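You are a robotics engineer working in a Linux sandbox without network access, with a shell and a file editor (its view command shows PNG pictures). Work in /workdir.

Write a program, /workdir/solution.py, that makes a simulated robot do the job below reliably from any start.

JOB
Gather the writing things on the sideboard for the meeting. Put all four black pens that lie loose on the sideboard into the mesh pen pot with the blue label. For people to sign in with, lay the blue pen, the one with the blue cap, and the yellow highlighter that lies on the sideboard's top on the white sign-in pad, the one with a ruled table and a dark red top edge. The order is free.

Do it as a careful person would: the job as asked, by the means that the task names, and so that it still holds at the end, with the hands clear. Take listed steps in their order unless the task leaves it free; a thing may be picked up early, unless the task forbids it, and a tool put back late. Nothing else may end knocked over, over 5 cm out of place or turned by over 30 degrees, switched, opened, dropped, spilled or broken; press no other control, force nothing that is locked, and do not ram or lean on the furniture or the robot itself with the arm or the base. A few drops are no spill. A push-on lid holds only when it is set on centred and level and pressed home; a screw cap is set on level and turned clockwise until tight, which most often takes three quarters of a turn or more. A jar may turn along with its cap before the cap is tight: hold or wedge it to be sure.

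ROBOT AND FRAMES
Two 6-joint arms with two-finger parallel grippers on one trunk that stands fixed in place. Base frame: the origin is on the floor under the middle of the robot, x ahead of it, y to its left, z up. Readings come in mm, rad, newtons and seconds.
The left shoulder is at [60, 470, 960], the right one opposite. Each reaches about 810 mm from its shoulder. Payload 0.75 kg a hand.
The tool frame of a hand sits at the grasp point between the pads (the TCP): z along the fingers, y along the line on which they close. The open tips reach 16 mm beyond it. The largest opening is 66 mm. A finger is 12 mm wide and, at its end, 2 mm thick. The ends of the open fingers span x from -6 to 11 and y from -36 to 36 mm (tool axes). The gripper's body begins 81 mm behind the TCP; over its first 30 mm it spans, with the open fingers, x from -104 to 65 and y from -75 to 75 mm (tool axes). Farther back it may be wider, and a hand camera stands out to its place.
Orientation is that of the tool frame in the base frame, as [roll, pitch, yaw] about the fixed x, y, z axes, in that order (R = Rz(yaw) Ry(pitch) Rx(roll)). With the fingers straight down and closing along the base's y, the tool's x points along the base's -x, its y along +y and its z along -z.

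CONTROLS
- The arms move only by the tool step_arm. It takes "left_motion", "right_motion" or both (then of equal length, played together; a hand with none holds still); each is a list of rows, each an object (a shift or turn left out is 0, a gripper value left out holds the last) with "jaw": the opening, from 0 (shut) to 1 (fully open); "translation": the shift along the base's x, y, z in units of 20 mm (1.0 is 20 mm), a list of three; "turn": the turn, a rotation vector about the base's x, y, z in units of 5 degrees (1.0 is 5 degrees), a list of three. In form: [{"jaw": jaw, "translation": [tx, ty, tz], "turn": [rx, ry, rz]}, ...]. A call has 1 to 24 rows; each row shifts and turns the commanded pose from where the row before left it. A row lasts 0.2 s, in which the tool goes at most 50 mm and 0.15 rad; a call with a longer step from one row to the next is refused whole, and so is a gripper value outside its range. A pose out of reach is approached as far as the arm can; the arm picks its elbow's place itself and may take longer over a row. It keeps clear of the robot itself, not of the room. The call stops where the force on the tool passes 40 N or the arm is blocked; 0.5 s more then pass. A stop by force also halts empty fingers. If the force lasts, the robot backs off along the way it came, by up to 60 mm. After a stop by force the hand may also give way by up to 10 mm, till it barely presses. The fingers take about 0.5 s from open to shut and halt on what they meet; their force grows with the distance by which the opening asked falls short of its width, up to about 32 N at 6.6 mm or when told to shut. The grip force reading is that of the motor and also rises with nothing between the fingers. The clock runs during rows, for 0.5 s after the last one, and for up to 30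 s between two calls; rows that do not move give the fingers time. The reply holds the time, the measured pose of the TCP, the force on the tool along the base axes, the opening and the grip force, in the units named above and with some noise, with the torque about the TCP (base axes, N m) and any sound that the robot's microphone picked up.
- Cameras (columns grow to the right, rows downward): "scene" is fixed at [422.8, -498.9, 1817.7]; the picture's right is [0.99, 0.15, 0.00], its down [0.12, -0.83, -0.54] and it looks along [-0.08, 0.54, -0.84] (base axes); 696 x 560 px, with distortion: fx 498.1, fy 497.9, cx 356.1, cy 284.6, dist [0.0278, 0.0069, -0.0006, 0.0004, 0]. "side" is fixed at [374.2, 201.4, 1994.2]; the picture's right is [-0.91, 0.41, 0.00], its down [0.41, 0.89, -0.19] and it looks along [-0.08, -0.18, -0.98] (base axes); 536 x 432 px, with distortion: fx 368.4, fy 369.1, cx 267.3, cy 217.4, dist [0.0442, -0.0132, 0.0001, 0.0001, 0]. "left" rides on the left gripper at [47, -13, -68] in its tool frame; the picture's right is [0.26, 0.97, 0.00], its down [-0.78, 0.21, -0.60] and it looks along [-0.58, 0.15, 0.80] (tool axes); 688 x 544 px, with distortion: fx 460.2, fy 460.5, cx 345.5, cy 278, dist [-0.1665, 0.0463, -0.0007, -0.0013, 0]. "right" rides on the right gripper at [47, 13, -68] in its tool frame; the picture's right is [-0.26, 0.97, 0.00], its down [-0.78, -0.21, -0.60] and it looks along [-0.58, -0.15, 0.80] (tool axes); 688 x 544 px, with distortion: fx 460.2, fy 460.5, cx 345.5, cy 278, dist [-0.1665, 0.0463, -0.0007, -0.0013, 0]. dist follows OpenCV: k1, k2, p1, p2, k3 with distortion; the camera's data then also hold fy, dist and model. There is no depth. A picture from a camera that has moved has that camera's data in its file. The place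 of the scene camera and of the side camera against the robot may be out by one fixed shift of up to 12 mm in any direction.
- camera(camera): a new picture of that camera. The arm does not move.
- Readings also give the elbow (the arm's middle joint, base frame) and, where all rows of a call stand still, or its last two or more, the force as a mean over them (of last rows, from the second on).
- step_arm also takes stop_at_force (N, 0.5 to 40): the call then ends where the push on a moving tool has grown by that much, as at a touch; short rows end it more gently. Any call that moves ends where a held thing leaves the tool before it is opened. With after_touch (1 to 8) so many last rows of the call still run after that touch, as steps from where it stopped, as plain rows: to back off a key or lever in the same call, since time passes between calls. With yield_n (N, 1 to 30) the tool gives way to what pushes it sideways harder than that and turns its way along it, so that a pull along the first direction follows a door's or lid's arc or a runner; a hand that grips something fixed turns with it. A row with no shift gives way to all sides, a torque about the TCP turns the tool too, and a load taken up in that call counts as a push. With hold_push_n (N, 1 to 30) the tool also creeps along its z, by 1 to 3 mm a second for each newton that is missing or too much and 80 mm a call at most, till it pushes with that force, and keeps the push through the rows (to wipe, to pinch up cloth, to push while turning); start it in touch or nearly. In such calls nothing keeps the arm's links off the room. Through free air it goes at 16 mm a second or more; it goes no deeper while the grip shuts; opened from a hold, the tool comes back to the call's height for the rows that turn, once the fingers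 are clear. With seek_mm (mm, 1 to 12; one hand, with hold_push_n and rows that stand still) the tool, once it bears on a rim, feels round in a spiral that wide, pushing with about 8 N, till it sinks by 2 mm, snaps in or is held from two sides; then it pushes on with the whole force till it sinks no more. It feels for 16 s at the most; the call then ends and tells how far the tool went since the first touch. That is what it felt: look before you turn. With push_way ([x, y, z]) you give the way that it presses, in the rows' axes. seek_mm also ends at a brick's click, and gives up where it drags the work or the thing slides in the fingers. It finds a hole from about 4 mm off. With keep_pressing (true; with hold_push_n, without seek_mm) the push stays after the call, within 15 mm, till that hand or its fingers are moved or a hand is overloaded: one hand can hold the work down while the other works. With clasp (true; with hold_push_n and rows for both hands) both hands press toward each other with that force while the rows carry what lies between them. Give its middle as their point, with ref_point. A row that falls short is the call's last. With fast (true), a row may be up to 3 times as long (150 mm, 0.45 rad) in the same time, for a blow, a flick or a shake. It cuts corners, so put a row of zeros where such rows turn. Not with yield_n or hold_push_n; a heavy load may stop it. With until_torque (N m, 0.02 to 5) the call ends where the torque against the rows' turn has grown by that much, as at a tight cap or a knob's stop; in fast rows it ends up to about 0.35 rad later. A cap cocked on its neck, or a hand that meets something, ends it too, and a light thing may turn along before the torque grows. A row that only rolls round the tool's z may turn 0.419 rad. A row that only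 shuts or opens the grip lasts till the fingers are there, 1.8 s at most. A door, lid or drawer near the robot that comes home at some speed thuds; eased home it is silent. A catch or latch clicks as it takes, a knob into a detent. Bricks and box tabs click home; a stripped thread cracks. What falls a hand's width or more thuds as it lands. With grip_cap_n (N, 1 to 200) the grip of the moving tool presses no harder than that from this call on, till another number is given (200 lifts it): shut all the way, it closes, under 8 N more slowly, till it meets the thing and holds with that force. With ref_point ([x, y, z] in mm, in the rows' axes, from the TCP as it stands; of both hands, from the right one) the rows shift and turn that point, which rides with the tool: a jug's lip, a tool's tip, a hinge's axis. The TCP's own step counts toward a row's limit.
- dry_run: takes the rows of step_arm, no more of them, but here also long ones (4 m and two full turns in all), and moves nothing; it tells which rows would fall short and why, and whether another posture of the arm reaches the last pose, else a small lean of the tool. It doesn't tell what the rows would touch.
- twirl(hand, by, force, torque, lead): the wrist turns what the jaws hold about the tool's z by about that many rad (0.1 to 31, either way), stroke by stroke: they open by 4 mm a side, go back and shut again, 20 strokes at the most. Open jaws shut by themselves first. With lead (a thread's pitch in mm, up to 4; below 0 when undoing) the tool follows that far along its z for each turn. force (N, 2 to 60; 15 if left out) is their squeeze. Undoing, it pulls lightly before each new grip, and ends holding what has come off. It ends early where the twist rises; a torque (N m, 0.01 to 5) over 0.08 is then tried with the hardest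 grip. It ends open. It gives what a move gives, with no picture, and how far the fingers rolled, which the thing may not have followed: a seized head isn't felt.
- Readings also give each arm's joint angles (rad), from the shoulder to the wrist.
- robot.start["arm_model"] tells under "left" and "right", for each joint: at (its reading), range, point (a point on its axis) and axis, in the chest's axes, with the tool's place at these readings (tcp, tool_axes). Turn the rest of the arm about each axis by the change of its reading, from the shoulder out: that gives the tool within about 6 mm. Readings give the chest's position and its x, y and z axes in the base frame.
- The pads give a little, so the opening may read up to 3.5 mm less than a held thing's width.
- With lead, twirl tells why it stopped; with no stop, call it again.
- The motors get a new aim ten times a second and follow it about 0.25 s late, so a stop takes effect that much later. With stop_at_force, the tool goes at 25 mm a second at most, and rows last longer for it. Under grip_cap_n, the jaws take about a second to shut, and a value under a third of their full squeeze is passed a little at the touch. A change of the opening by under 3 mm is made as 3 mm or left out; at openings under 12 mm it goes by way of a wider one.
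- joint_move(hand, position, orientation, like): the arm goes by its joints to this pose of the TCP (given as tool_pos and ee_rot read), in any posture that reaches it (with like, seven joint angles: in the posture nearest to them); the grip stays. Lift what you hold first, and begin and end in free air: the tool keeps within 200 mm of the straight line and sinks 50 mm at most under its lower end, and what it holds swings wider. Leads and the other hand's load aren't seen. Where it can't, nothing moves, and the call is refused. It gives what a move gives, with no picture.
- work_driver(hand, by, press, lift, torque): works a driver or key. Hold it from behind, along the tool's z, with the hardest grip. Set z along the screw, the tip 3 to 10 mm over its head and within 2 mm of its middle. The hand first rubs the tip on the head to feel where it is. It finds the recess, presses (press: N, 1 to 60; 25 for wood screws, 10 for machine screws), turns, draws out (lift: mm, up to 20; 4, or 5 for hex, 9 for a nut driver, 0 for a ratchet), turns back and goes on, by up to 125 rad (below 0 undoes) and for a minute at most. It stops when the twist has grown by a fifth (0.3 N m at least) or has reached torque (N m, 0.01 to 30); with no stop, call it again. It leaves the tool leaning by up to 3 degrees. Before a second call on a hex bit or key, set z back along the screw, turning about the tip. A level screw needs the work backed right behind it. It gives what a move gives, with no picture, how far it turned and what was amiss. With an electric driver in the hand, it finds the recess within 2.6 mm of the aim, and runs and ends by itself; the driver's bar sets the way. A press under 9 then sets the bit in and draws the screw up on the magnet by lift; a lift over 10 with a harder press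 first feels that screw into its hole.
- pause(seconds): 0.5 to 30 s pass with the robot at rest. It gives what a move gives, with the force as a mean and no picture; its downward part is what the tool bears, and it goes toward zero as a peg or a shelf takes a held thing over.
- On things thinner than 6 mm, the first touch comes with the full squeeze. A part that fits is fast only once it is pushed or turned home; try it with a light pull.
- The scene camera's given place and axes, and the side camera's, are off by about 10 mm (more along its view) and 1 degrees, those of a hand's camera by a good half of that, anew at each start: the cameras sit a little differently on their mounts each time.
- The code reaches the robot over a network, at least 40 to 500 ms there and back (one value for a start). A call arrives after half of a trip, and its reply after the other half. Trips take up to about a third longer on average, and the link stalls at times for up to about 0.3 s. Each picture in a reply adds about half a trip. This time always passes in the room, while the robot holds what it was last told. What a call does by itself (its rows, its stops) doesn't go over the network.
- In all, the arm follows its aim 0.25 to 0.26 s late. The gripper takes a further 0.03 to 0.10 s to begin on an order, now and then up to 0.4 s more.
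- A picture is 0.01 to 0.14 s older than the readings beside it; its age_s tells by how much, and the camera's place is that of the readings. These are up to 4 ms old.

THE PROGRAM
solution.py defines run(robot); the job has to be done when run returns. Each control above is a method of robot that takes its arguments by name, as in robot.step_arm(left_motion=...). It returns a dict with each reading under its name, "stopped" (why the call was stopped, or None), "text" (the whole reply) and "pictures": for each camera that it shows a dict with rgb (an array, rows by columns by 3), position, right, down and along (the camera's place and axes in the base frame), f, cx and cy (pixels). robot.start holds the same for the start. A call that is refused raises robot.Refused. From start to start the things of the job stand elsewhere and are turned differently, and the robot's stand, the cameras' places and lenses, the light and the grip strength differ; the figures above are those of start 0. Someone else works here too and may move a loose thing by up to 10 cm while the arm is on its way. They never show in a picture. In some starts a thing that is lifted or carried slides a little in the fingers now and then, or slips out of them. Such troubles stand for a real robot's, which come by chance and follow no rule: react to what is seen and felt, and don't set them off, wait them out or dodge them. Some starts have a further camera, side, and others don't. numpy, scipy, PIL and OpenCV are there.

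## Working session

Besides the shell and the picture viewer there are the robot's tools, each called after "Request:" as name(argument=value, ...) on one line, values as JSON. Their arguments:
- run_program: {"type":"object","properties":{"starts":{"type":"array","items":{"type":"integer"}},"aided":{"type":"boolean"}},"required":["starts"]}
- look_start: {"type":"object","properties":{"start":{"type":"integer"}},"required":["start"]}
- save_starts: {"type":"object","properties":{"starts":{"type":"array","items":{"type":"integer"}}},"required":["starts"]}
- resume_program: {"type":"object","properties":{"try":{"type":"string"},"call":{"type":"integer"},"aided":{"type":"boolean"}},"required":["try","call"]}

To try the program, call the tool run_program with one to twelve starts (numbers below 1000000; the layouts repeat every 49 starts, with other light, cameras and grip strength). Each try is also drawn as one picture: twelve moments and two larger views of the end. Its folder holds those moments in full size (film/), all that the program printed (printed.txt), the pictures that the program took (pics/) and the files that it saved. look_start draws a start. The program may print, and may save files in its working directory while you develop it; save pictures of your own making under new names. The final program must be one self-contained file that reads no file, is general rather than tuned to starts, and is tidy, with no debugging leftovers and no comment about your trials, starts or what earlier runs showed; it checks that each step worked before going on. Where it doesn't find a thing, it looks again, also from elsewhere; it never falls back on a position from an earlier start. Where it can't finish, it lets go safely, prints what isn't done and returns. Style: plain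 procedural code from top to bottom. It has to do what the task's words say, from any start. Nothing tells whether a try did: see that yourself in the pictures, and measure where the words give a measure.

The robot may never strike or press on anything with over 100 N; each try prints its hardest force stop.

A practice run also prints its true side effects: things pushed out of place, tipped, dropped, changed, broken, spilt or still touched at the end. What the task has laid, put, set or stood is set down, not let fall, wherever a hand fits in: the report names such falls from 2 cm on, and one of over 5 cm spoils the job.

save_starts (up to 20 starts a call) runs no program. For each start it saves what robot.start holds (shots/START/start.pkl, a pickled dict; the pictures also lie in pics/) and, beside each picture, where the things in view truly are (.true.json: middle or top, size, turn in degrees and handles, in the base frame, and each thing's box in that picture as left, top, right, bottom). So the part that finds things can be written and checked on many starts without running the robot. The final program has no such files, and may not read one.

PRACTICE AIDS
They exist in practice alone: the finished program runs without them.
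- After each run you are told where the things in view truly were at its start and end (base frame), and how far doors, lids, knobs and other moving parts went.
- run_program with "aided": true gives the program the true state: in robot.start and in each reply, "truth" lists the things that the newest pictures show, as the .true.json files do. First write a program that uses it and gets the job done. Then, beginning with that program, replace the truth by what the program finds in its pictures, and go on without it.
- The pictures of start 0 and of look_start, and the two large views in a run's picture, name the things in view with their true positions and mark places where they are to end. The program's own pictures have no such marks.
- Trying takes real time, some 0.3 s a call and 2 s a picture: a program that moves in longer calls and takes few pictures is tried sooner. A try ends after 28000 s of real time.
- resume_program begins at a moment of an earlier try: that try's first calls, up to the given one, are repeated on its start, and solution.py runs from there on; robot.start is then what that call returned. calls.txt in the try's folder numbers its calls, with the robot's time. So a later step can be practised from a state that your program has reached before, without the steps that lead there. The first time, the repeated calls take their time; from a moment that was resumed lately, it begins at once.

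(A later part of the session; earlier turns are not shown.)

```bash
cd /workdir; cat src/g_plan.py src/y_main.py src/z_wrap.py
```

```text
# ---------------------------------------------------------------- planning

def raised(frame, height):
    return pose((0, 0, height)) @ frame


def clearance(points, pots=None):
    """How far points keep from the wall and from the pots, which are taken as solids."""
    gaps = [WALL - apply(np.linalg.inv(state["top"]), points)[:, 0].max()]
    for pot in state["pots"] if pots is None else pots:
        radius, height = pot_size(pot)
        gaps.append(np.maximum(np.linalg.norm(points[:, :2] - pot["at"], axis=1) - radius,
                               points[:, 2] - state["table"] - height).min())
    return min(gaps)


def straying(points):
    """How deep points reach into the spaces at the sideboard's two ends, where tall things stand."""
    x, y, z = apply(np.linalg.inv(state["top"]), points).T
    depths = [np.min([side * y - start, x - front, TALLEST - z], axis=0).max() for side, start, front in CLUTTER]
    return max(0.0, *depths)


def grip_on(kind, along, pitch, flip=False, roll=0.0):
    """The tool's pose in a lying thing's frame, with the fingertips down at the surface that it lies on."""
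    corner = (0.85 + 5.15 * np.clip(pitch / (20 * DEG), -1, 1), 0, TIP_Z)
    lift = (RADIUS[kind] + 3.3) * abs(np.sin(roll)) - RADIUS[kind]
    tip = (along, -lift * np.tan(roll) * (-1 if flip else 1), lift)
    return hand_pose(tip, np.pi * flip, pitch, roll) @ pose(np.negative(corner))


def tool_merit(hand, tool, pots=None):
    """1 where a pose at the surface, also when lifted, is well within reach and clear; below 0 where it won't do."""
    shape = state[hand]["shape"]
    if np.linalg.norm(apply(tool, (0, 0, -shape[5])) - shape[:3]) > shape[3] + shape[4] + 30:
        return -1.0
    margin = min(joint_margin(hand, raised(tool, height)) for height in (0, 35))
    if margin < 0.04:
        return -1.0
    points = apply(tool, state["hand points"])
    over_top = points[state["hand points"][:, 2] < -60, 2].min() - state["table"]
    return min((margin - 0.04) / 0.16, (clearance(points, pots) - 8) / 12, (over_top - 13) / 6, 1 - straying(points) / 12)


def side_gaps(thing, along):
    """Free room for a finger on a thing's right and on its left at a place along it."""
    to_thing = np.linalg.inv(thing["place"])
    points = [np.c_[apply(to_thing, axis_points(other["kind"], other["place"]))[:, :2], np.full(31, RADIUS[other["kind"]])]
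              for other in state["things"] if other is not thing]
    if not on_pad(apply(thing["place"], (along, 0, 0))):
        edge = apply(to_thing @ state["pad"], pad_marks(False)[0])
        points.append(np.c_[edge[:, :2], np.full(len(edge), 3.0)])
    x, y, size = np.concatenate(points + [np.zeros((0, 3))]).T
    gaps = abs(y) - size - RADIUS[thing["kind"]]
    return [np.min(gaps[(abs(x - along) < 14) & (side * y > 0)], initial=30.0) for side in (-1, 1)]


def pick_plans(hand, thing, alongs, pitches, flips, pots=None):
    """Ways to pick a thing up, best first. The first of the places along it and of the pitches are liked best."""
    plans = []
    for along, pitch, flip, roll in itertools.product(alongs, pitches, flips, (0, -7, 7, -13, 13, -20, 20, -30, 30)):
        grip = grip_on(thing["kind"], along, pitch * DEG, flip, roll * DEG)
        tool = thing["place"] @ grip
        merit = tool_merit(hand, tool, pots)
        if merit > 0:
            backward = max(0, tool[0, 0])
            failed = sum(np.linalg.norm(pose_gap(tool, other) * (1, 1, 1, 100, 100, 100)) < 15 for other in state["failed"])
            merit -= ((roll / 25) ** 2 + abs(along - alongs[0]) / 200 + abs(pitch - pitches[0]) / 300
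                      + max(0, 8 - min(side_gaps(thing, along))) / 50 + backward / 3 + failed / 4)
            plans.append({"hand": hand, "thing": thing, "grip": grip, "merit": merit, "along": along,
                          "angles": (np.pi * flip, pitch * DEG, roll * DEG)})
    return sorted(plans, key=lambda plan: -plan["merit"])


def best_of(plans):
    return max(filter(None, plans), key=lambda plan: plan["merit"], default=None)


def stand_in_pot(hand, grip):
    """The best pose for a pen, held like this, cap down in the pot and leaning away from the hand; and its merit."""
    pot, best = state["pots"][0], (0.0, None)
    pots = [dict(pot, full=False)] + state["pots"][1:]
    aside = (12, -12, 0)[min(state["in pot"], 2)]
    spin = np.pi * (grip[2, 2] < 0)  # puts the hand on the pot's near side
    for swing, lean in itertools.product((0, -15, 15, -30, 30, -45, 45, 60, 75), (15, 8, 20, 0)):
        floor = pose((*pot["at"], state["table"] + POT_FLOOR + 4), (0, 0, heading(state["top"]) + swing * DEG))
        place = floor @ pose((-14, aside, 0)) @ turn("y", (90 + lean) * DEG) @ pose((-LENGTH[BLACK], 0, 0), (spin, 0, 0))
        margin = min(joint_margin(hand, raised(place @ grip, height)) for height in (0, 60, POT_HEIGHT + 20))
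        points = apply(place @ grip, state["hand points"])
        merit = (min((margin - 0.05) / 0.15, (clearance(points, pots) - 5) / 10, 1 - straying(points) / 12)
                 * (1 - abs(swing) / 300 - abs(lean - 15) / 100))
        best = max(best, (merit, place), key=lambda option: option[0])
    return best


def nearer_hand(point):
    return min(HANDS, key=lambda hand: np.linalg.norm(state[hand]["shape"][:2] - point[:2]))


def plan_into_pot(pen):
    """Take a pen by its tail and stand it in the pot. The plan keeps clear of pens that may stand there by then."""
    hand, plans = nearer_hand(state["pots"][0]["at"]), []
    for plan in pick_plans(hand, pen, (24, 17), (35, 25), (False,), [dict(pot, full=True) for pot in state["pots"]])[:4]:
        merit, place = stand_in_pot(hand, plan["grip"])
        if place is not None:
            plans.append(dict(plan, merit=plan["merit"] + merit - 1, place=place, into="pot"))
    return best_of(plans)


def pad_places(thing, spacing):
    """Places on the pad that are clear of the other things, each with its distances from the pad's ends and sides."""
    kind, to_pad = thing["kind"], np.linalg.inv(state["pad"])
    taken = [axis_points(other["kind"], to_pad @ other["place"])[::2] for other in state["things"] if other is not thing]
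    taken = np.concatenate(taken + [[(1e4, 0, 0)]])
    for x, y, yaw in itertools.product((-85, -68, -50, -25, 0, 40), range(-84, 85, 12), range(-180, 180, 15)):
        place = pose((x, y, RADIUS[kind]), (0, 0, yaw * DEG)) @ pose((-LENGTH[kind] / 2, 0, 0))
        points = axis_points(kind, place)[::3]
        inside = (PAD_HALF - abs(points[:, :2])).min(0)
        if inside[1] > 0 and np.linalg.norm(points[:, None] - taken, axis=2).min() > spacing:
            yield state["pad"] @ place, inside


def plan_onto_pad(thing, places):
    """The best way for either hand to carry a thing to one of these (cost, place) pairs."""
    alongs = {YELLOW: (62, 49, 75), BLUE: (70, 52, 95), BLACK: (70, 52, 86, 98, 108, 30)}[thing["kind"]]
    pitches = (0, 8, -8, 15, -15, 22, -22, 30, -30, 38, 45)
    plans = [plan for hand in HANDS for plan in pick_plans(hand, thing, alongs, pitches, (False, True))]
    places, best = sorted(places, key=lambda option: option[0]), None
    for plan in sorted(plans, key=lambda plan: -plan["merit"]):
        for cost, place in places:
            if best and plan["merit"] - cost < best["merit"] + 0.03:
                break
            merit = tool_merit(plan["hand"], place @ plan["grip"])
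            if merit > 0:
                best = best_of([best, dict(plan, merit=plan["merit"] + merit - 1 - cost, place=place, into="pad")])
    return best


def plan_regrip(pen):
    """Lay a pen on the pad where its tail can be taken well."""
    hand, grip, places = nearer_hand(state["pots"][0]["at"]), grip_on(BLACK, 24, 35 * DEG), []
    for place, inside in pad_places(pen, 23):
        merit = tool_merit(hand, place @ grip) if inside[1] > 18 and place[0, 0] > 0.8 else 0
        if merit > 0.6:
            swing = wrapped(heading(place) - heading(state["pad"]))
            way = np.linalg.norm(place[:2, 3] - state["pots"][0]["at"])
            places.append((1 - merit + way / 1000 + abs(swing) / 3 + max(0, 10 - inside[0]) / 200, place))
    return plan_onto_pad(pen, places)


def plan_signing(thing):
    """Lay a thing near the pad's middle. A place at its edge serves only to hand the thing on."""
    places = []
    for place, inside in pad_places(thing, 35):
        off_middle = np.linalg.norm(middle_of(dict(thing, place=place)) - state["pad"][:3, 3])
        swing = wrapped(heading(place) - heading(thing["place"]))
        if inside.min() > (20 if on_pad(middle_of(thing)) else 0):
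            places.append((off_middle / 250 + abs(swing) / 8 + max(0, 30 - inside.min()) / 40, place))
    return plan_onto_pad(thing, places)


def things_of(kind):
    return [thing for thing in state["things"] if thing["kind"] == kind and not thing.get("lost")]


def lacking(kind):
    """Tells whether a thing of this kind is unaccounted for."""
    return len(things_of(kind)) + state["in pot"] * (kind == BLACK) < COUNT[kind]


def laid_out(kind):
    return any(on_pad(axis_points(kind, thing["place"]), RADIUS[kind] + 4) for thing in things_of(kind))


def next_plan():
    """First free the awkward black pens while the pot is empty, then fill the pot, and at last lay out the pad."""
    if state["pot found"]:
        direct = [(pen, plan_into_pot(pen)) for pen in things_of(BLACK)]
        awkward = [pen for pen, plan in direct if not plan or (plan["merit"] < 0.3 and not on_pad(middle_of(pen)))]
        plan = best_of(map(plan_regrip, awkward)) or best_of(plan for _, plan in direct)
        if plan:
            return plan
    for kind in (YELLOW, BLUE):
        plan = not laid_out(kind) and best_of(map(plan_signing, things_of(kind)))
        if plan:
            return plan
    return None


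# ---------------------------------------------------------------- the job

def take_bearings():
    """Find the pad with a room camera and calibrate both arms on it."""
    for attempt in range(5):
        views = room_views()
        state["pad"] = match_pad(views[attempt % len(views)])
        state["top"] = raised(state["pad"], -PAD_THICK)
        state["table"] = state["top"][2, 3]
        try:
            for hand in HANDS:
                rest(other_hand(hand))
                calibrate(hand, 7 + attempt)
            return
        except Trouble as trouble:
            print(f"Trying again, as {trouble}.")
            withdraw()
    raise Trouble("the arms couldn't be calibrated on the pad")


def withdraw():
    for hand in HANDS:
        try:
            rest(hand)
        except Trouble as trouble:
            print(f"The {hand} hand isn't drawn back, as {trouble}.")


def look_for_pots(views):
    """Add a look across the pad from either side to these pictures, and find the pots in them."""
    for hand in HANDS:
        try:
            rest(other_hand(hand))
            watch(hand)
            views.append(look(hand))
        except Trouble as trouble:
            print(f"A look failed: {trouble}.")
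        find_pots(views)
        if state["pot found"]:
            return


def missing():
    return any(map(lacking, COUNT)) or not state["pot found"]


def search_top(near, attempt):
    """Look along the top, outward from a place, until all things are found. Each attempt looks from another side."""
    ahead, aside, swing = ((-50, 0, 0), (-75, 45, 20), (-30, -40, -20))[attempt % 3]
    spots = apply(state["top"], [(ahead, aside + y, 0) for y in (-280, -170, -40, 110, 260, 410, 520)])
    state["least score"] = 0.45 if attempt < 1 else 0.35
    views = []
    for spot in sorted(spots, key=lambda spot: np.linalg.norm(spot - near) + 150 * (nearer_hand(spot) != nearer_hand(near))):
        if not missing():
            break
        try:
            views.append(survey(spot, swing * DEG))
        except Trouble as trouble:
            print(f"A look failed: {trouble}.")
    if not state["pot found"]:
        look_for_pots(views)


def left_to_do():
    todo = [f"the {kind} isn't on the pad" for kind in (BLUE, YELLOW) if not laid_out(kind)]
    loose = max(len(things_of(BLACK)), COUNT[BLACK] - state["in pot"])
    return todo + [f"{loose} of the black pens weren't put into the pot"] * (loose > 0)


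def work():
    take_bearings()
    look_for_pots(state["left"]["views"] + state["right"]["views"])
    near, searches = apply(state["top"], (0, 420, 0)), 0
    for _ in range(MOST_STEPS):
        try:
            if missing() and searches < 3:
                searches += 1
                search_top(near, searches - 1)
                continue
            plan = next_plan()
            if plan is None:
                for spot in apply(state["top"], [(-50, -200, 0), (-30, 20, 0)]):
                    survey(spot)
                if next_plan() is None and not (missing() and searches < 3):
                    return
                continue
            near, searches = middle_of(plan["thing"]), searches * missing()
            carry_out(plan)
        except Trouble as trouble:
            print(f"Trying again, as {trouble}.")


def run(robot):
    state.update({"robot": robot, "reading": robot.start, "pots": [], "pot found": False, "things": [], "in pot": 0,
                  "misses": 0, "failed": [], "hand points": hand_points(20)})
    for hand in HANDS:
        set_up_arm(hand, robot.start)
    try:
        work()
    except Trouble as trouble:
        print(f"Giving up, as {trouble}.")
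    withdraw()
    print("Not done: " + "; ".join(left_to_do()) + "." if left_to_do() else "The job is done.")


import builtins, pickle, time, traceback
np.set_printoptions(linewidth=200, suppress=True, precision=2, legacy='1.25')
LOG = []
_out = open("out.txt", "w")
def dbg(*a):
    builtins.print(f"[{len(LOG)-1} t{state.get('reading', {}).get('t', 0):.0f}]", *a, file=_out, flush=True)
def print(*a):
    dbg("PRINT", *a); builtins.print(*a)
def snapshot():
    import copy
    s = {k: copy.deepcopy(v) for k, v in state.items() if k not in ("robot", "reading", "left", "right", "hand points") and "view" not in k}
    for h in HANDS:
        if h in state: s[h] = {k: copy.deepcopy(v) for k, v in state[h].items() if "view" not in k}
    return s
def rel(p):
    return apply(np.linalg.inv(state["top"]), p).round(1)
class Proxy:
    def __init__(self, robot):
        self.robot, self.start, self.Refused = robot, robot.start, robot.Refused
        LOG.append(dict(robot.start, call="start")); self.known = []; self.origin = np.zeros(3)
        for t in robot.start.get("truth") or []:
            if t["name"] == "sign-in pad": self.origin = np.array(t["centre"]) - (0, 0, 4); dbg("true pad", t["centre"])
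        self.note(robot.start.get("truth"), quiet=True)
    def note(self, truth, quiet=False):
        out = []
        for t in truth or []:
            if "tilt" not in t: continue
            c = np.array(t["centre"])
            if not any(n == t["name"] and np.abs(c - p).max() < 2.5 for n, p in self.known):
                self.known.append((t["name"], c))
                if t["name"] != "pen cap": out.append(f"{t['name'][:14]} {(c - self.origin).astype(int)} y{t['yaw']:.0f} t{t['tilt']}")
        if out: dbg("      TRUE", "; ".join(out))
    def __getattr__(self, name):
        def call(**kw):
            r = getattr(self.robot, name)(**kw)
            d = dict(r, call=name, kw=kw)
            if name == "camera":
                d["state"] = {k: v for k, v in state["reading"].items() if k not in ("pictures", "truth", "text")}
                d["snap"] = snapshot()
            LOG.append(d); self.note(r.get("truth"))
            if name == "step_arm":
                extra = [l for l in r["text"].split("\n") if "reach" in l or "sound" in l]
                if extra or r["stopped"]: dbg("   !", r["stopped"], extra)
            return r
        return call
def _wrap(name, after):
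    f = globals()[name]
    def g(*a, **k):
        r = f(*a, **k); after(r, *a, **k); return r
    globals()[name] = g
def _moved(r, hand, tool, *a, **k):
    t = true_pose(hand); rd = state["reading"]
    dbg("   move", hand, rel(tool[:3, 3]), "err", (t[:3, 3] - tool[:3, 3]).round(1), "dq", ((read_joints(hand) - joints_for(hand, tool)) * 1000).round().astype(int),
        "F", np.round(rd[hand + "_contact_force"]).astype(int), "open", rd[hand + "_opening"])
def _th(t):
    return f"{t['kind'][:5]} {t.get('score', 0):.2f} {rel(apply(t['place'], (67 if t['kind'] != YELLOW else 62, 0, 0)))} {heading(np.linalg.inv(state['top']) @ t['place']) / DEG:.0f}"
_wrap("move", _moved)
_wrap("set_jaw", lambda r, hand, w: dbg("   jaw", hand, w, opening(hand), state["reading"][hand + "_finger_force"]))
_wrap("calibrate", lambda r, hand, n: dbg("CALIBRATED", hand, r, len(state[hand]["views"]), state[hand]["errors"]))
_wrap("notice", lambda r, *a: dbg("  notice", a[0]["hand"], "|".join(map(_th, r)), "known", len(state["things"])))
_wrap("find_pots", lambda r, *a: dbg("POTS", [rel((*p["at"], 0))[:2] for p in state["pots"]]))
_wrap("follow_pots", lambda r, *a: dbg("   pots", a[0]["hand"], a[1], [(rel((*p["at"], 0))[:2], p["seen"]) for p in state["pots"]]))
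_wrap("next_plan", lambda p: dbg("PLAN", p and (p["hand"], _th(p["thing"]), p["into"], _th(dict(p["thing"], place=p["place"])), round(p["merit"], 2), p["along"], (np.array(p["angles"]) / DEG).round())))
_run = run
def run(robot):
    try:
        _run(Proxy(robot))
    except Exception:
        dbg(traceback.format_exc()); raise
    finally:
        LOG.append({"call": "end", "snap": snapshot(), "views": {h: [{k: v for k, v in w.items() if k not in ("rgb", "log", "free", "layers")} for w in state[h]["views"]] for h in HANDS}})
        pickle.dump(LOG, open("log.pkl", "wb"))
```

```bash
cd /workdir; cat src/h_act.py
```

```text
# ---------------------------------------------------------------- getting about

def opening(hand):
    return state["reading"][hand + "_opening"]


def lifted(hand, tool, way):
    """A pose raised by so much, or by as much as the arm reaches."""
    while way > 0 and joint_margin(hand, raised(tool, way)) < 0.03:
        way -= 10
    return raised(tool, max(way, 0))


def clear_swing(hand, tool, carried):
    """The ends of the lowest swing from here to a pose that keeps the hand and its load clear."""
    points = np.concatenate([hand_points(opening(hand)), carried])
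    for height in range(0, 320, 20):
        ends = [lifted(hand, end, state["table"] + height - apply(end, points)[:, 2].min()) for end in (true_pose(hand), tool)]
        swept = [apply(pose_at(hand, q), points) for q in np.linspace(*(joints_for(hand, end) for end in ends), 20)]
        gaps = [min(clearance(each), each[:, 2].min() - state["table"] - 15) for each in swept]
        strays = [straying(each) for each in swept]
        if min(gaps) > 5 and min(gaps[3:-3]) > 18 and max(strays) <= max(strays[0], strays[-1]) + 2:
            return ends
    raise Trouble("there is no clear way")


def travel(hand, tool, carried=np.zeros((0, 3)), jaw=None):
    """Go to a pose by a way that keeps the hand, and the points that it carries, clear of the things."""
    start, end = clear_swing(hand, tool, carried)
    if start[2, 3] > true_pose(hand)[2, 3] + 3:
        move(hand, start)
    move(hand, end, straight=False, jaw=jaw)
    if end[2, 3] > tool[2, 3] + 3:
        move(hand, tool)


def viewpoint(hand, target, distance, yaw, pitch, roll=0.0):
    """The clear, reachable pose nearest to the one asked for from which a hand's camera sees the target."""
    points, best = hand_points(JAW_MAX), (np.inf, None)
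    for farther, swing, tip, lean in itertools.product(
            (0, 30, 70, 120), (0, -15, 15, -35, 35, 180), (0, -10, 10, -20, 20, 35), (0, -12, 12)):
        cost = farther / 3 + abs(swing) + abs(tip) + abs(lean)
        if cost < best[0]:
            tool = viewing_pose(hand, target, distance + farther, yaw + swing * DEG, pitch + tip * DEG, roll + lean * DEG)
            placed = apply(tool, points)
            if (joint_margin(hand, tool) > 0.06 and clearance(placed) > 15 and not straying(placed)
                    and placed[:, 2].min() > state["table"] + 40):
                best = (cost, tool)
    if best[1] is None:
        raise Trouble(f"the {hand} hand can't look there")
    return best[1]


def other_hand(hand):
    return HANDS[1 - HANDS.index(hand)]


def station(hand, tool):
    if np.linalg.norm(true_pose(hand)[:3, 3] - tool[:3, 3]) > 35:
        travel(hand, tool, jaw=JAW_MAX)


def rest(hand):
    """Draw a hand back, high and clear of the sideboard."""
    station(hand, hand_pose(state[hand]["shape"][:3] + (170, 0, 240)))


def watch(hand):
    """Hold a hand over its own side of the pad, with its camera looking across to the other side."""
    side = 1 if hand == "left" else -1
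    station(hand, viewpoint(hand, apply(state["top"], (-90, -side * 280, 70)), 560, heading(state["top"]) - side * 80 * DEG, 38 * DEG))


# ---------------------------------------------------------------- keeping track

def room_views():
    return [look(name) for name in state["robot"].start["pictures"] if name not in HANDS]


def follow_pad(view):
    """Check the pad's place in a hand camera's picture, and find it anew if it was moved."""
    if find_edges(view, view["pose"], state["pad"], 2, True)[1] > 200 and trace_pad(view, view["pose"], state["pad"])[2] < 0.6:
        for pad in [state["pad"]] + [match_pad(each) for each in room_views()]:
            camera, _, share = trace_pad(view, catch_pad(view, pad), pad)
            if share > 0.7:
                pad = view["pose"] @ np.linalg.inv(camera) @ pad
                state["pad"] = pose((*pad[:2, 3], state["table"] + PAD_THICK), (0, 0, heading(pad)))
                return


def find_pots(views):
    """List the pots in these pictures, if the blue-labelled one is among them. That one comes first."""
    places = pots_in(views, state["top"][:3, 3], 460, 0.55)
    blue = [label_blue(views, at) for at in places]
    state["pot found"] = max(blue, default=0) > 0.02
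    if state["pot found"]:
        state["pots"] = [{"at": places[i], "full": bool(rank or state["in pot"])} for rank, i in enumerate(np.argsort(blue)[::-1])]


def follow_pots(view, least):
    """Note which pots a picture shows, and where one has been moved to if it fits at least that well there."""
    for pot in state["pots"]:
        pot["seen"] = bool(pots_in([view], pot["at"], 8, 0.52))
        for at in pots_in([view], pot["at"], 120, least)[:1]:
            if all(np.linalg.norm(at - other["at"]) > (8 if other is pot else 60) for other in state["pots"]):
                pot.update(at=at, seen=True)


def apart(thing, other):
    ends = [axis_points(each["kind"], each["place"])[[4, 26], :2] for each in (thing, other)]
    return np.linalg.norm(ends[0] - ends[1], axis=1).max()


def notice(view, middle, reach):
    """Bring what is known of the pad, the pots and the loose things up to date from a hand camera's picture.

    A thing that isn't seen where it should be counts as lost, but its place is kept clear until it is missed again.
    """
    follow_pad(view)
    follow_pots(view, 0.72)
    view, known = without_pots(view), state["things"]
    found = highlighters_in(view, middle, reach)
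    found += [pen for pen in pens_in(view, middle, reach) if all(gap_between(pen, other) > 8 for other in found)
              and (pen["score"] > state["least score"] or any(apart(pen, old) < 25 for old in known))]
    state["things"] = found = [thing for thing in found if on_top(middle_of(thing))]
    for old in known:
        in_sight = (np.linalg.norm(old["place"][:2, 3] - middle[:2]) < reach - 5
                    and sample(view["free"], project(view, axis_points(old["kind"], old["place"])[1:23])[None]).min() > 0.99)
        if all(gap_between(old, thing) > 6 for thing in found) and not (in_sight and old.get("lost")):
            state["things"] = state["things"] + [dict(old, lost=True) if in_sight else old]
    state["things"] = [thing for thing in state["things"] if not thing.get("lost") or lacking(thing["kind"])]
    return found


def survey(spot, swing=0.0):
    """Look at a spot on the top from above with the nearer hand."""
    hand = nearer_hand(spot)
    rest(other_hand(hand))
    travel(hand, viewpoint(hand, spot, 280, heading(state["top"]) + swing, 0.0), jaw=JAW_MAX)
    view = look(hand)
    notice(view, spot, 180)
    return view


# ---------------------------------------------------------------- handling

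def set_jaw(hand, width):
    play(hand, [{"jaw": width / JAW_MAX}, {}])


def holds(plan):
    return -4.0 < opening(plan["hand"]) - 2 * RADIUS[plan["thing"]["kind"]] < 3.5


def check_hold(plan):
    if not holds(plan):
        raise Trouble(f"the {plan['thing']['kind']} isn't in the fingers")


def load_of(plan):
    return axis_points(plan["thing"]["kind"], np.linalg.inv(plan["grip"]))


def look_closely(plan):
    """Look at a thing from just above its grip, or else from higher up, and take its place from that picture."""
    hand, thing, (yaw, pitch, roll) = plan["hand"], plan["thing"], plan["angles"]
    target = middle_of(thing) - 20 * thing["place"][:3, 0] * (thing["kind"] == BLACK)
    for distance, tip in ((185, min(pitch, 25 * DEG)), (240, -10 * DEG)):
        travel(hand, viewpoint(hand, target, distance, heading(thing["place"]) + yaw, tip, roll), jaw=JAW_MAX)
        found = [each for each in notice(look(hand), target, distance / 2) if each["kind"] == thing["kind"]]
        if any(apart(each, thing) < 15 for each in found) or (found and thing["kind"] != BLACK):
            return min(found, key=lambda each: apart(each, thing))
    state["things"] = [dict(each, lost=True) if each is thing else each for each in state["things"]]
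    raise Trouble(f"the {thing['kind']} isn't where it was")


def pick(plan):
    """Come down astride a lying thing, shut the fingers on it and lift it."""
    hand, thing = plan["hand"], plan["thing"]
    room = [np.clip((gap - 2.0) / 2, 0.7, 5.0) for gap in side_gaps(thing, plan["along"])]
    tool = thing["place"] @ pose((0, (room[1] - room[0]) / 2, 0)) @ plan["grip"]
    set_jaw(hand, 2 * RADIUS[thing["kind"]] + sum(room))
    travel(hand, raised(tool, 30))
    for height in (21, 13, -1.5 - 1.5 * min(state["misses"], 3)):
        move(hand, raised(tool, height), pace=8)
    state["things"] = [each for each in state["things"] if each is not thing]
    state["misses"] += 1
    set_jaw(hand, 0)
    check_hold(plan)
    move(hand, raised(true_pose(hand), 25), pace=10)
    check_hold(plan)
    state["misses"] = 0


def lay(plan):
    """Lay a held thing down and draw the fingers off it."""
    hand, kind, tool = plan["hand"], plan["thing"]["kind"], plan["place"] @ plan["grip"]
    travel(hand, raised(tool, 28), load_of(plan))
    for height in (17, 8, -0.5):
        check_hold(plan)
        move(hand, raised(tool, height), pace=8)
    set_jaw(hand, 2 * RADIUS[kind] + 8)
    state["things"].append({"kind": kind, "place": plan["place"]})
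    move(hand, lifted(hand, true_pose(hand), 45), pace=15)


def way_into_pot(hand, grip):
    """The tool's poses from over the pot's opening down to where a held pen reaches its floor."""
    _, place = stand_in_pot(hand, grip)
    if place is None:
        raise Trouble("the pot is out of reach")
    heights = np.array([POT_HEIGHT + 15, 60, 20, 0])
    return [pose(height * ((0, 0, 1) - place[:3, 0] * (1, 1, 0) / 3)) @ place @ grip for height in heights]


def pen_end(hand, grip):
    return apply(true_pose(hand) @ np.linalg.inv(grip), (LENGTH[BLACK], 0, 0))


def insert(plan):
    """Stand a held pen in the pot. The other hand's camera checks both before the pen goes in and before it is let go."""
    hand, grip, pot = plan["hand"], plan["grip"], state["pots"][0]
    for _ in range(4):
        aimed_at, (over, *down) = pot["at"], way_into_pot(hand, grip)
        travel(hand, over, load_of(dict(plan, grip=grip)))
        check_hold(plan)
        view = look(other_hand(hand))
        follow_pots(view, 0.55)
        seen = seen_grip(view, true_pose(hand), grip)
        if np.linalg.norm(pen_end(hand, seen) - pen_end(hand, grip)) > 9:
            grip = seen
        elif pot["seen"] and pot["at"] is aimed_at:
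            for tool in down:
                move(hand, tool, pace=15)
            follow_pots(look(other_hand(hand)), 0.55)
            if pot["seen"] and np.linalg.norm(pen_end(hand, grip)[:2] - pot["at"]) < POT_RADIUS:
                set_jaw(hand, 30)
                state["in pot"] += 1
                pot["full"] = True
                move(hand, raised(true_pose(hand), 30) @ pose((0, 0, -30)), pace=15)
                return
            move(hand, over, pace=15)
    state["pot found"] = pot["seen"]
    raise Trouble("the pen couldn't be lined up with the pot")


def let_go(plan):
    """After a trouble, lay down what is still held, on the pad or else where it lay, and lift the fingers clear."""
    hand, thing = plan["hand"], plan["thing"]
    if holds(plan) and state["reading"][hand + "_finger_force"] > 15:
        places = [place for place, inside in pad_places(thing, 30) if inside.min() > 20] + [thing["place"]]
        lay(dict(plan, place=max(places, key=lambda place: tool_merit(hand, place @ plan["grip"]) + place[0, 0] / 5)))
    else:
        set_jaw(hand, min(max(opening(hand) + 6, 20), JAW_MAX))
        move(hand, lifted(hand, true_pose(hand), 40), pace=15)


def carry_out(plan):
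    hand, planned = plan["hand"], plan["thing"]
    by_pot = planned["kind"] == BLACK and hand == nearer_hand(state["pots"][0]["at"])
    (watch if by_pot else rest)(other_hand(hand))
    state["failed"].append(planned["place"] @ plan["grip"])
    plan["thing"] = look_closely(plan)
    if by_pot:
        follow_pots(look(other_hand(hand)), 0.62)
    if apart(plan["thing"], planned) > 15 or tool_merit(hand, plan["thing"]["place"] @ plan["grip"]) < -0.3:
        raise Trouble(f"the {planned['kind']} or the pot has moved")
    try:
        pick(plan)
        (insert if plan["into"] == "pot" else lay)(plan)
    except Trouble:
        let_go(plan)
        raise
    state["failed"].pop()
    if plan["into"] == "pad":
        look_closely(dict(plan, thing=state["things"][-1], angles=(plan["angles"][0], 0.0, 0.0)))
```

```bash
cd /workdir; grep -v "   pots\|   move\|   jaw" runs/016_start10/out.txt | cut -c1-330; ls runs/016_start10
```

```text
[0 t0] true pad [610.0, -121.0, 904.0]
[0 t0]       TRUE gel pen [ -30 -205    5] y88 t90; blue-labelled  [-105 -325   49] y99 t0; gel pen [ -41 -190    5] y90 t90; gel pen [ -61 -166    5] y90 t90; gel pen [ -47 -154    5] y91 t90; gel pen [-113  118    5] y-90 t90; sign-in pad [0 0 4] y-90 t0; highlighter [-119  418    8] y-90 t90; highlighter ca [-167  418    9] y
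[17 t24] CALIBRATED left None 7 [-0.01  0.    0.01  0.03  0.   -0.08 -9.08  3.02  1.69  0.84  1.45  0.69  2.51  0.34 -5.41  0.   -0.01 -0.01]
[19 t28]       TRUE gel pen [ 137 -133   63] y-92 t34; black pen pot [ 143 -148   49] y-90 t0
[25 t36]       TRUE pink tape roll [-109 -250 -160] y-90 t0
[27 t38]       TRUE guest sign [  67 -330  129] y-90 t0; chair sign [  67 -330  114] y-90 t0; observer sign [  67 -330   98] y-90 t0
[28 t42]       TRUE staff sign [  67 -330   83] y-90 t0
[32 t49] CALIBRATED right None 7 [ 0.01  0.    0.   -0.04  0.06 -0.04 -1.11  1.28  0.85  1.03  2.47  2.99 -0.84 -0.43  7.79 -0.01 -0.    0.01]
[35 t59] POTS [array([-104., -324.]), array([ 144., -148.])]
[37 t64]   notice left highl 1.00 [-122.9  421.3    8. ] -0 known 1
[39 t67]   notice left  known 1
[41 t70]   notice left blue  0.95 [-112.5  120.6    4.7] 178 known 2
[44 t80]   notice right blue  0.99 [-111.7  118.8    4.7] 180 known 2
[46 t84]   notice right  known 2
[48 t87]   notice right black 0.92 [ -40.6 -190.5    4.7] 1|black 0.89 [ -46.4 -155.     4.7] 1|black 0.86 [ -60.2 -166.6    4.7] 1|black 0.55 [ -29.8 -205.2    4.7] -2 known 6
[48 t87] PLAN ('right', 'black 0.55 [ -29.8 -205.2    4.7] -2', 'pad', 'black 0.55 [-56.5 -84.   12.7] 0', 0.59, 70, array([ 0.,  8., -7.]))
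[48 t87] FAULT move black 0.55 [ -29.8 -205.2    4.7] -2 -> black 0.55 [ -38.8 -133.5    4.7] -2
[50 t90]   notice right black 0.94 [ -40.8 -190.8    4.7] 0|black 0.93 [ -46.7 -155.5    4.7] 1|black 0.90 [ -60.9 -167.1    4.7] 1|black 0.72 [ -30.3 -205.4    4.7] -2 known 6
[52 t92]       TRUE minute taker s [  67 -330   51] y-90 t0; speaker sign [  67 -330   67] y-90 t0
[56 t97]       TRUE gel pen [ -30 -208    5] y88 t90
[57 t98]       TRUE gel pen [ -31 -207   29] y88 t90
[58 t100]       TRUE gel pen [ -31 -207   46] y88 t90
[59 t101]       TRUE gel pen [ -40 -132   45] y88 t90
[60 t103]       TRUE gel pen [ -39 -133   33] y88 t90
[61 t104]       TRUE gel pen [ -39 -133   22] y88 t90
[62 t105]       TRUE gel pen [ -39 -133   14] y88 t90
[63 t106]       TRUE gel pen [ -40 -133    6] y88 t90
[69 t122]   notice right black 0.93 [ -40.6 -192.8    4.7] 0|black 0.90 [ -60.9 -167.1    4.7] 1|black 0.90 [ -46.7 -155.6    4.7] 0 known 6
[71 t124]   notice right black 0.90 [ -46.4 -155.2    4.7] 1|black 0.89 [ -40.2 -192.8    4.7] 0|black 0.88 [ -60.1 -166.9    4.7] 1|black 0.86 [ -39.  -133.2    4.7] -2 known 6
[71 t124] PRINT Trying again, as the black pen isn't where it was.
[71 t124] PLAN ('right', 'black 0.86 [ -39.  -133.2    4.7] -2', 'pot', 'black 0.86 [ -94.4 -314.1   85.3] 165', 0.95, 24, array([ 0., 35.,  0.]))
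[73 t127]   notice right black 0.72 [ -46.9 -154.7    4.7] 0|black 0.60 [ -39.4 -132.9    4.7] -3|black 0.58 [ -60.  -166.9    4.7] 0|black 0.43 [ -39.6 -189.5    4.7] 4 known 6
[81 t136]       TRUE gel pen [ -40 -131   29] y87 t89
[83 t138]       TRUE gel pen [ -28 -172   95] y138 t103
[83 t141] FAULT slip at [ -65.8 -195.8  114.3] 0.34941847472640764
[84 t141]       TRUE gel pen [-728  -23 -850] y-99 t88; gel pen [ -61 -172    5] y85 t90; gel pen [ -43 -139    5] y-96 t90
[89 t153] PRINT Trying again, as the black pen isn't in the fingers.
[93 t164]   notice right black 0.93 [ -43.  -138.9    4.7] -6|black 0.91 [ -61.1 -172.7    4.7] -5|black 0.83 [ -40.6 -188.6    4.7] -4 known 6
[95 t167]   notice right  known 6
[97 t171]   notice right black 0.99 [ -40.5 -189.     4.7] -3 known 6
[99 t176]   notice right blue  0.99 [-111.7  118.8    4.7] 180 known 6
[102 t186]   notice left blue  0.95 [-112.6  120.7    4.7] 178 known 6
[104 t189]   notice left highl 1.00 [-123.8  421.2    8. ] -0 known 6
[106 t192]   notice left  known 6
[109 t199]   notice right black 0.92 [ -42.6 -138.5    4.7] -6|black 0.90 [ -61.1 -172.     4.7] -6|black 0.78 [ -40.8 -187.7    4.7] -4 known 5
[111 t202]   notice right black 0.99 [ -40.9 -188.6    4.7] -4|black 0.98 [ -60.8 -172.9    4.7] -5 known 5
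[113 t206]   notice right black 0.84 [ -58.  -171.1    4.7] -5 known 5
[118 t216]   notice left blue  1.03 [-113.   120.2    4.7] 180 known 5
[120 t221]   notice left  known 5
[122 t224]   notice left highl 1.00 [-123.5  421.6    8. ] -0 known 5
[124 t227]   notice left  known 5
[127 t235]   notice right black 0.70 [ -41.5 -139.1    4.7] -5 known 5
[129 t238]   notice right black 0.93 [ -42.1 -140.1    4.7] -6|black 0.88 [ -60.2 -173.8    4.7] -6|black 0.83 [ -40.2 -189.4    4.7] -3 known 5
[131 t241]   notice right  known 5
[133 t246]   notice right blue  0.99 [-111.1  118.4    4.7] 179 known 5
[136 t256]   notice left  known 5
[138 t259]   notice left  known 5
[140 t262]   notice left  known 5
[140 t262] PLAN ('right', 'black 0.88 [ -60.2 -173.8    4.7] -6', 'pot', 'black 0.88 [ -94.4 -314.1   85.3] 165', 0.92, 24, array([ 0., 35.,  0.]))
[140 t262] FAULT move black 0.88 [ -60.2 -173.8    4.7] -6 -> black 0.88 [-114.1 -221.7    4.7] -6
[143 t270]   notice right black 0.98 [ -43.6 -139.7    4.7] -6|black 0.87 [ -61.5 -173.     4.7] -6|black 0.70 [ -41.1 -188.8    4.7] -4 known 5
[144 t270]       TRUE pink binding c [-109 -307 -159] y-94 t0
[150 t279]       TRUE gel pen [ -61 -172   30] y84 t90
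[151 t280]       TRUE gel pen [ -61 -172   47] y84 t90
[152 t281]       TRUE gel pen [-113 -220   48] y84 t90
[153 t283]       TRUE gel pen [-113 -221   36] y84 t90
[154 t284]       TRUE gel pen [-113 -220   25] y84 t90
[155 t285]       TRUE gel pen [-113 -221   16] y84 t90
[156 t286]       TRUE gel pen [-113 -221    7] y84 t90
[163 t303]   notice right black 0.97 [ -44.1 -139.7    4.7] -6|black 0.75 [ -41.8 -189.4    4.7] -2|black 0.62 [-111.1 -221.8    4.7] -5 known 6
[165 t305]   notice right black 0.95 [ -42.7 -139.4    4.7] -6|black 0.91 [ -40.5 -189.5    4.7] -1|black 0.40 [-112.5 -222.     4.7] -5 known 5
[165 t305] PRINT Trying again, as the black pen isn't where it was.
[165 t305] PLAN ('right', 'black 0.40 [-112.5 -222.     4.7] -5', 'pot', 'black 0.40 [ -94.4 -314.1   85.3] 165', 0.94, 24, array([ 0., 35.,  0.]))
[167 t309]   notice right black 0.90 [-113.9 -222.8    4.7] -6|black 0.86 [ -42.3 -190.5    4.7] -2 known 5
[175 t317]       TRUE gel pen [-114 -221   30] y85 t89
[177 t319]       TRUE gel pen [ -82 -287  175] y-158 t155
[178 t325]       TRUE gel pen [ -84 -313  199] y-140 t164
[179 t326]   seen grip True [-0.  -0.  -1.5  0.   0.   0. ]
[180 t326]       TRUE gel pen [ -88 -314  148] y-170 t164
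[181 t328]       TRUE gel pen [ -92 -313  108] y-170 t164
[182 t330]       TRUE gel pen [ -93 -312   88] y-170 t164
[184 t331]       TRUE gel pen [ -86 -335   74] y-151 t150
[185 t334] PLAN ('right', 'black 0.95 [ -42.7 -139.4    4.7] -6', 'pot', 'black 0.95 [-104.2 -337.7   85.3] 150', 0.87, 24, array([ 0., 25.,  0.]))
[189 t342]   notice right black 0.90 [ -43.  -138.9    4.7] -6|black 0.68 [ -41.1 -188.8    4.7] -2 known 4
[197 t350]       TRUE gel pen [ -44 -139   31] y-96 t90
[198 t352]       TRUE gel pen [ -44 -140  187] y-96 t90
[199 t354]       TRUE gel pen [ -84 -308  247] y-1 t156
[200 t359]       TRUE gel pen [ -95 -338  258] y7 t165
[201 t361]       TRUE gel pen [ -94 -340  199] y7 t166
[202 t362]   seen grip True [ 0. -0. -3.  0.  0.  0.]
[203 t362]       TRUE gel pen [ -99 -338  145] y7 t165
[204 t364]       TRUE gel pen [-101 -336  107] y7 t165
[205 t365]       TRUE gel pen [-103 -334   87] y7 t165
[207 t366]       TRUE gel pen [ -93 -347   76] y15 t153
[208 t370] PLAN ('right', 'black 0.68 [ -41.1 -188.8    4.7] -2', 'pot', 'black 0.68 [ -99.3 -328.7   85.3] 135', 0.74, 17, array([ 0., 35., -7.]))
[212 t378]   notice right black 0.81 [ -41.  -189.7    4.7] -2 known 3
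[221 t387]       TRUE gel pen [ -41 -189   29] y88 t89
[222 t388]       TRUE gel pen [ -41 -188  184] y88 t89
[223 t390]       TRUE gel pen [ -92 -332  256] y-141 t164
[225 t397]       TRUE gel pen [ -92 -332  198] y-141 t164
[226 t398]   seen grip True [-0.25  0.08 -2.36 -0.    1.97 -0.24]
[227 t398]       TRUE gel pen [ -95 -330  146] y-141 t164
[228 t400]       TRUE gel pen [ -97 -327  107] y-142 t165; gel pen [ -83 -334   75] y-153 t151
[229 t401]       TRUE gel pen [ -98 -327   87] y-142 t164
[231 t402]       TRUE gel pen [ -99 -334   74] y-78 t149
[232 t406] PLAN ('left', 'highl 1.00 [-123.5  421.6    8. ] -0', 'pad', 'highl 1.00 [-85.  36.  16.] -45', -0.17, 49, array([ 0., 45.,  0.]))
[236 t417]   notice left highl 1.00 [-122.7  420.6    8. ] 0 known 2
[240 t422]       TRUE eraser [ -66  521 -143] y-70 t0
[243 t425]       TRUE highlighter [-119  419   33] y-90 t91; highlighter ca [-167  419   33] y-90 t91
[244 t427]       TRUE sign-in pad [  2 -50   4] y-84 t0; highlighter [-81  36  33] y-131 t71; highlighter ca [-114   67   49] y-131 t71
[245 t431]       TRUE highlighter [-81  34  26] y-133 t78; highlighter ca [-115   66   36] y-132 t78
[246 t432]       TRUE highlighter [-81  34  20] y-134 t86; highlighter ca [-116   67   23] y-134 t86
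[247 t433]       TRUE highlighter [-81  33  16] y-135 t90; highlighter ca [-115   67   16] y-135 t90
[253 t439]   notice left highl 1.00 [-78.7  32.3  16. ] -44|blue  0.98 [-109.9  117.8    4.7] 180 known 2
[253 t439] PLAN ('right', 'highl 1.00 [-78.7  32.3  16. ] -44', 'pad', 'highl 1.00 [-22.6 -52.5  16. ] -39', 0.61, 62, array([ 0.,  0., 13.]))
[256 t452]   notice right highl 1.00 [-82.2  35.5  16. ] -44 known 2
[263 t460]       TRUE highlighter [-81  33  45] y-135 t90; highlighter ca [-115   67   45] y-135 t90
[264 t462]       TRUE highlighter [-20 -55  43] y-130 t90; highlighter ca [-57 -24  43] y-130 t90; gel pen [ 141 -175   61] y-119 t36; black pen pot [ 146 -183   49] y-98 t0
[265 t464]       TRUE highlighter [-21 -54  33] y-130 t90; highlighter ca [-58 -24  33] y-130 t90
[266 t465]       TRUE highlighter [-22 -55  24] y-130 t90; highlighter ca [-59 -24  25] y-130 t90
[267 t466]       TRUE highlighter [-21 -54  16] y-129 t90; highlighter ca [-58 -24  16] y-129 t90
[271 t472]   notice right highl 1.00 [-21.5 -53.2  16. ] -39 known 2
[271 t472] PLAN ('right', 'blue  0.98 [-109.9  117.8    4.7] 180', 'pad', 'blue  0.98 [43.6  0.8 12.7] 171', 0.58, 70, array([180.,  45.,   0.]))
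[273 t476]   notice right blue  0.99 [-111.5  118.8    4.7] 179 known 2
[281 t485]       TRUE gel pen [-113  118   30] y-90 t90
[282 t487]       TRUE gel pen [-113  118   45] y-90 t90
[283 t488]       TRUE gel pen [39  1 44] y-99 t90
[284 t491]       TRUE gel pen [40  0 39] y-99 t89
[285 t492]       TRUE gel pen [41  1 30] y-99 t89
[286 t493]       TRUE gel pen [40  1 21] y-99 t90
[287 t494]       TRUE gel pen [41  1 13] y-99 t90
[288 t496]       TRUE gel pen [40 -2 13] y-99 t90
[291 t501]   notice right blue  1.12 [42.8 -2.1 12.7] 171 known 2
[291 t501] PLAN None
[293 t504]   notice right  known 2
[295 t508]   notice right highl 1.00 [-22.2 -52.6  16. ] -39|blue  1.14 [39.9 -1.7 12.7] 171 known 2
[295 t508] PLAN None
[296 t514] PRINT Not done: 1 of the black pens weren't put into the pot.
calls.txt
film
film.png
log.pkl
out.txt
pics
printed.txt
solution.py
```

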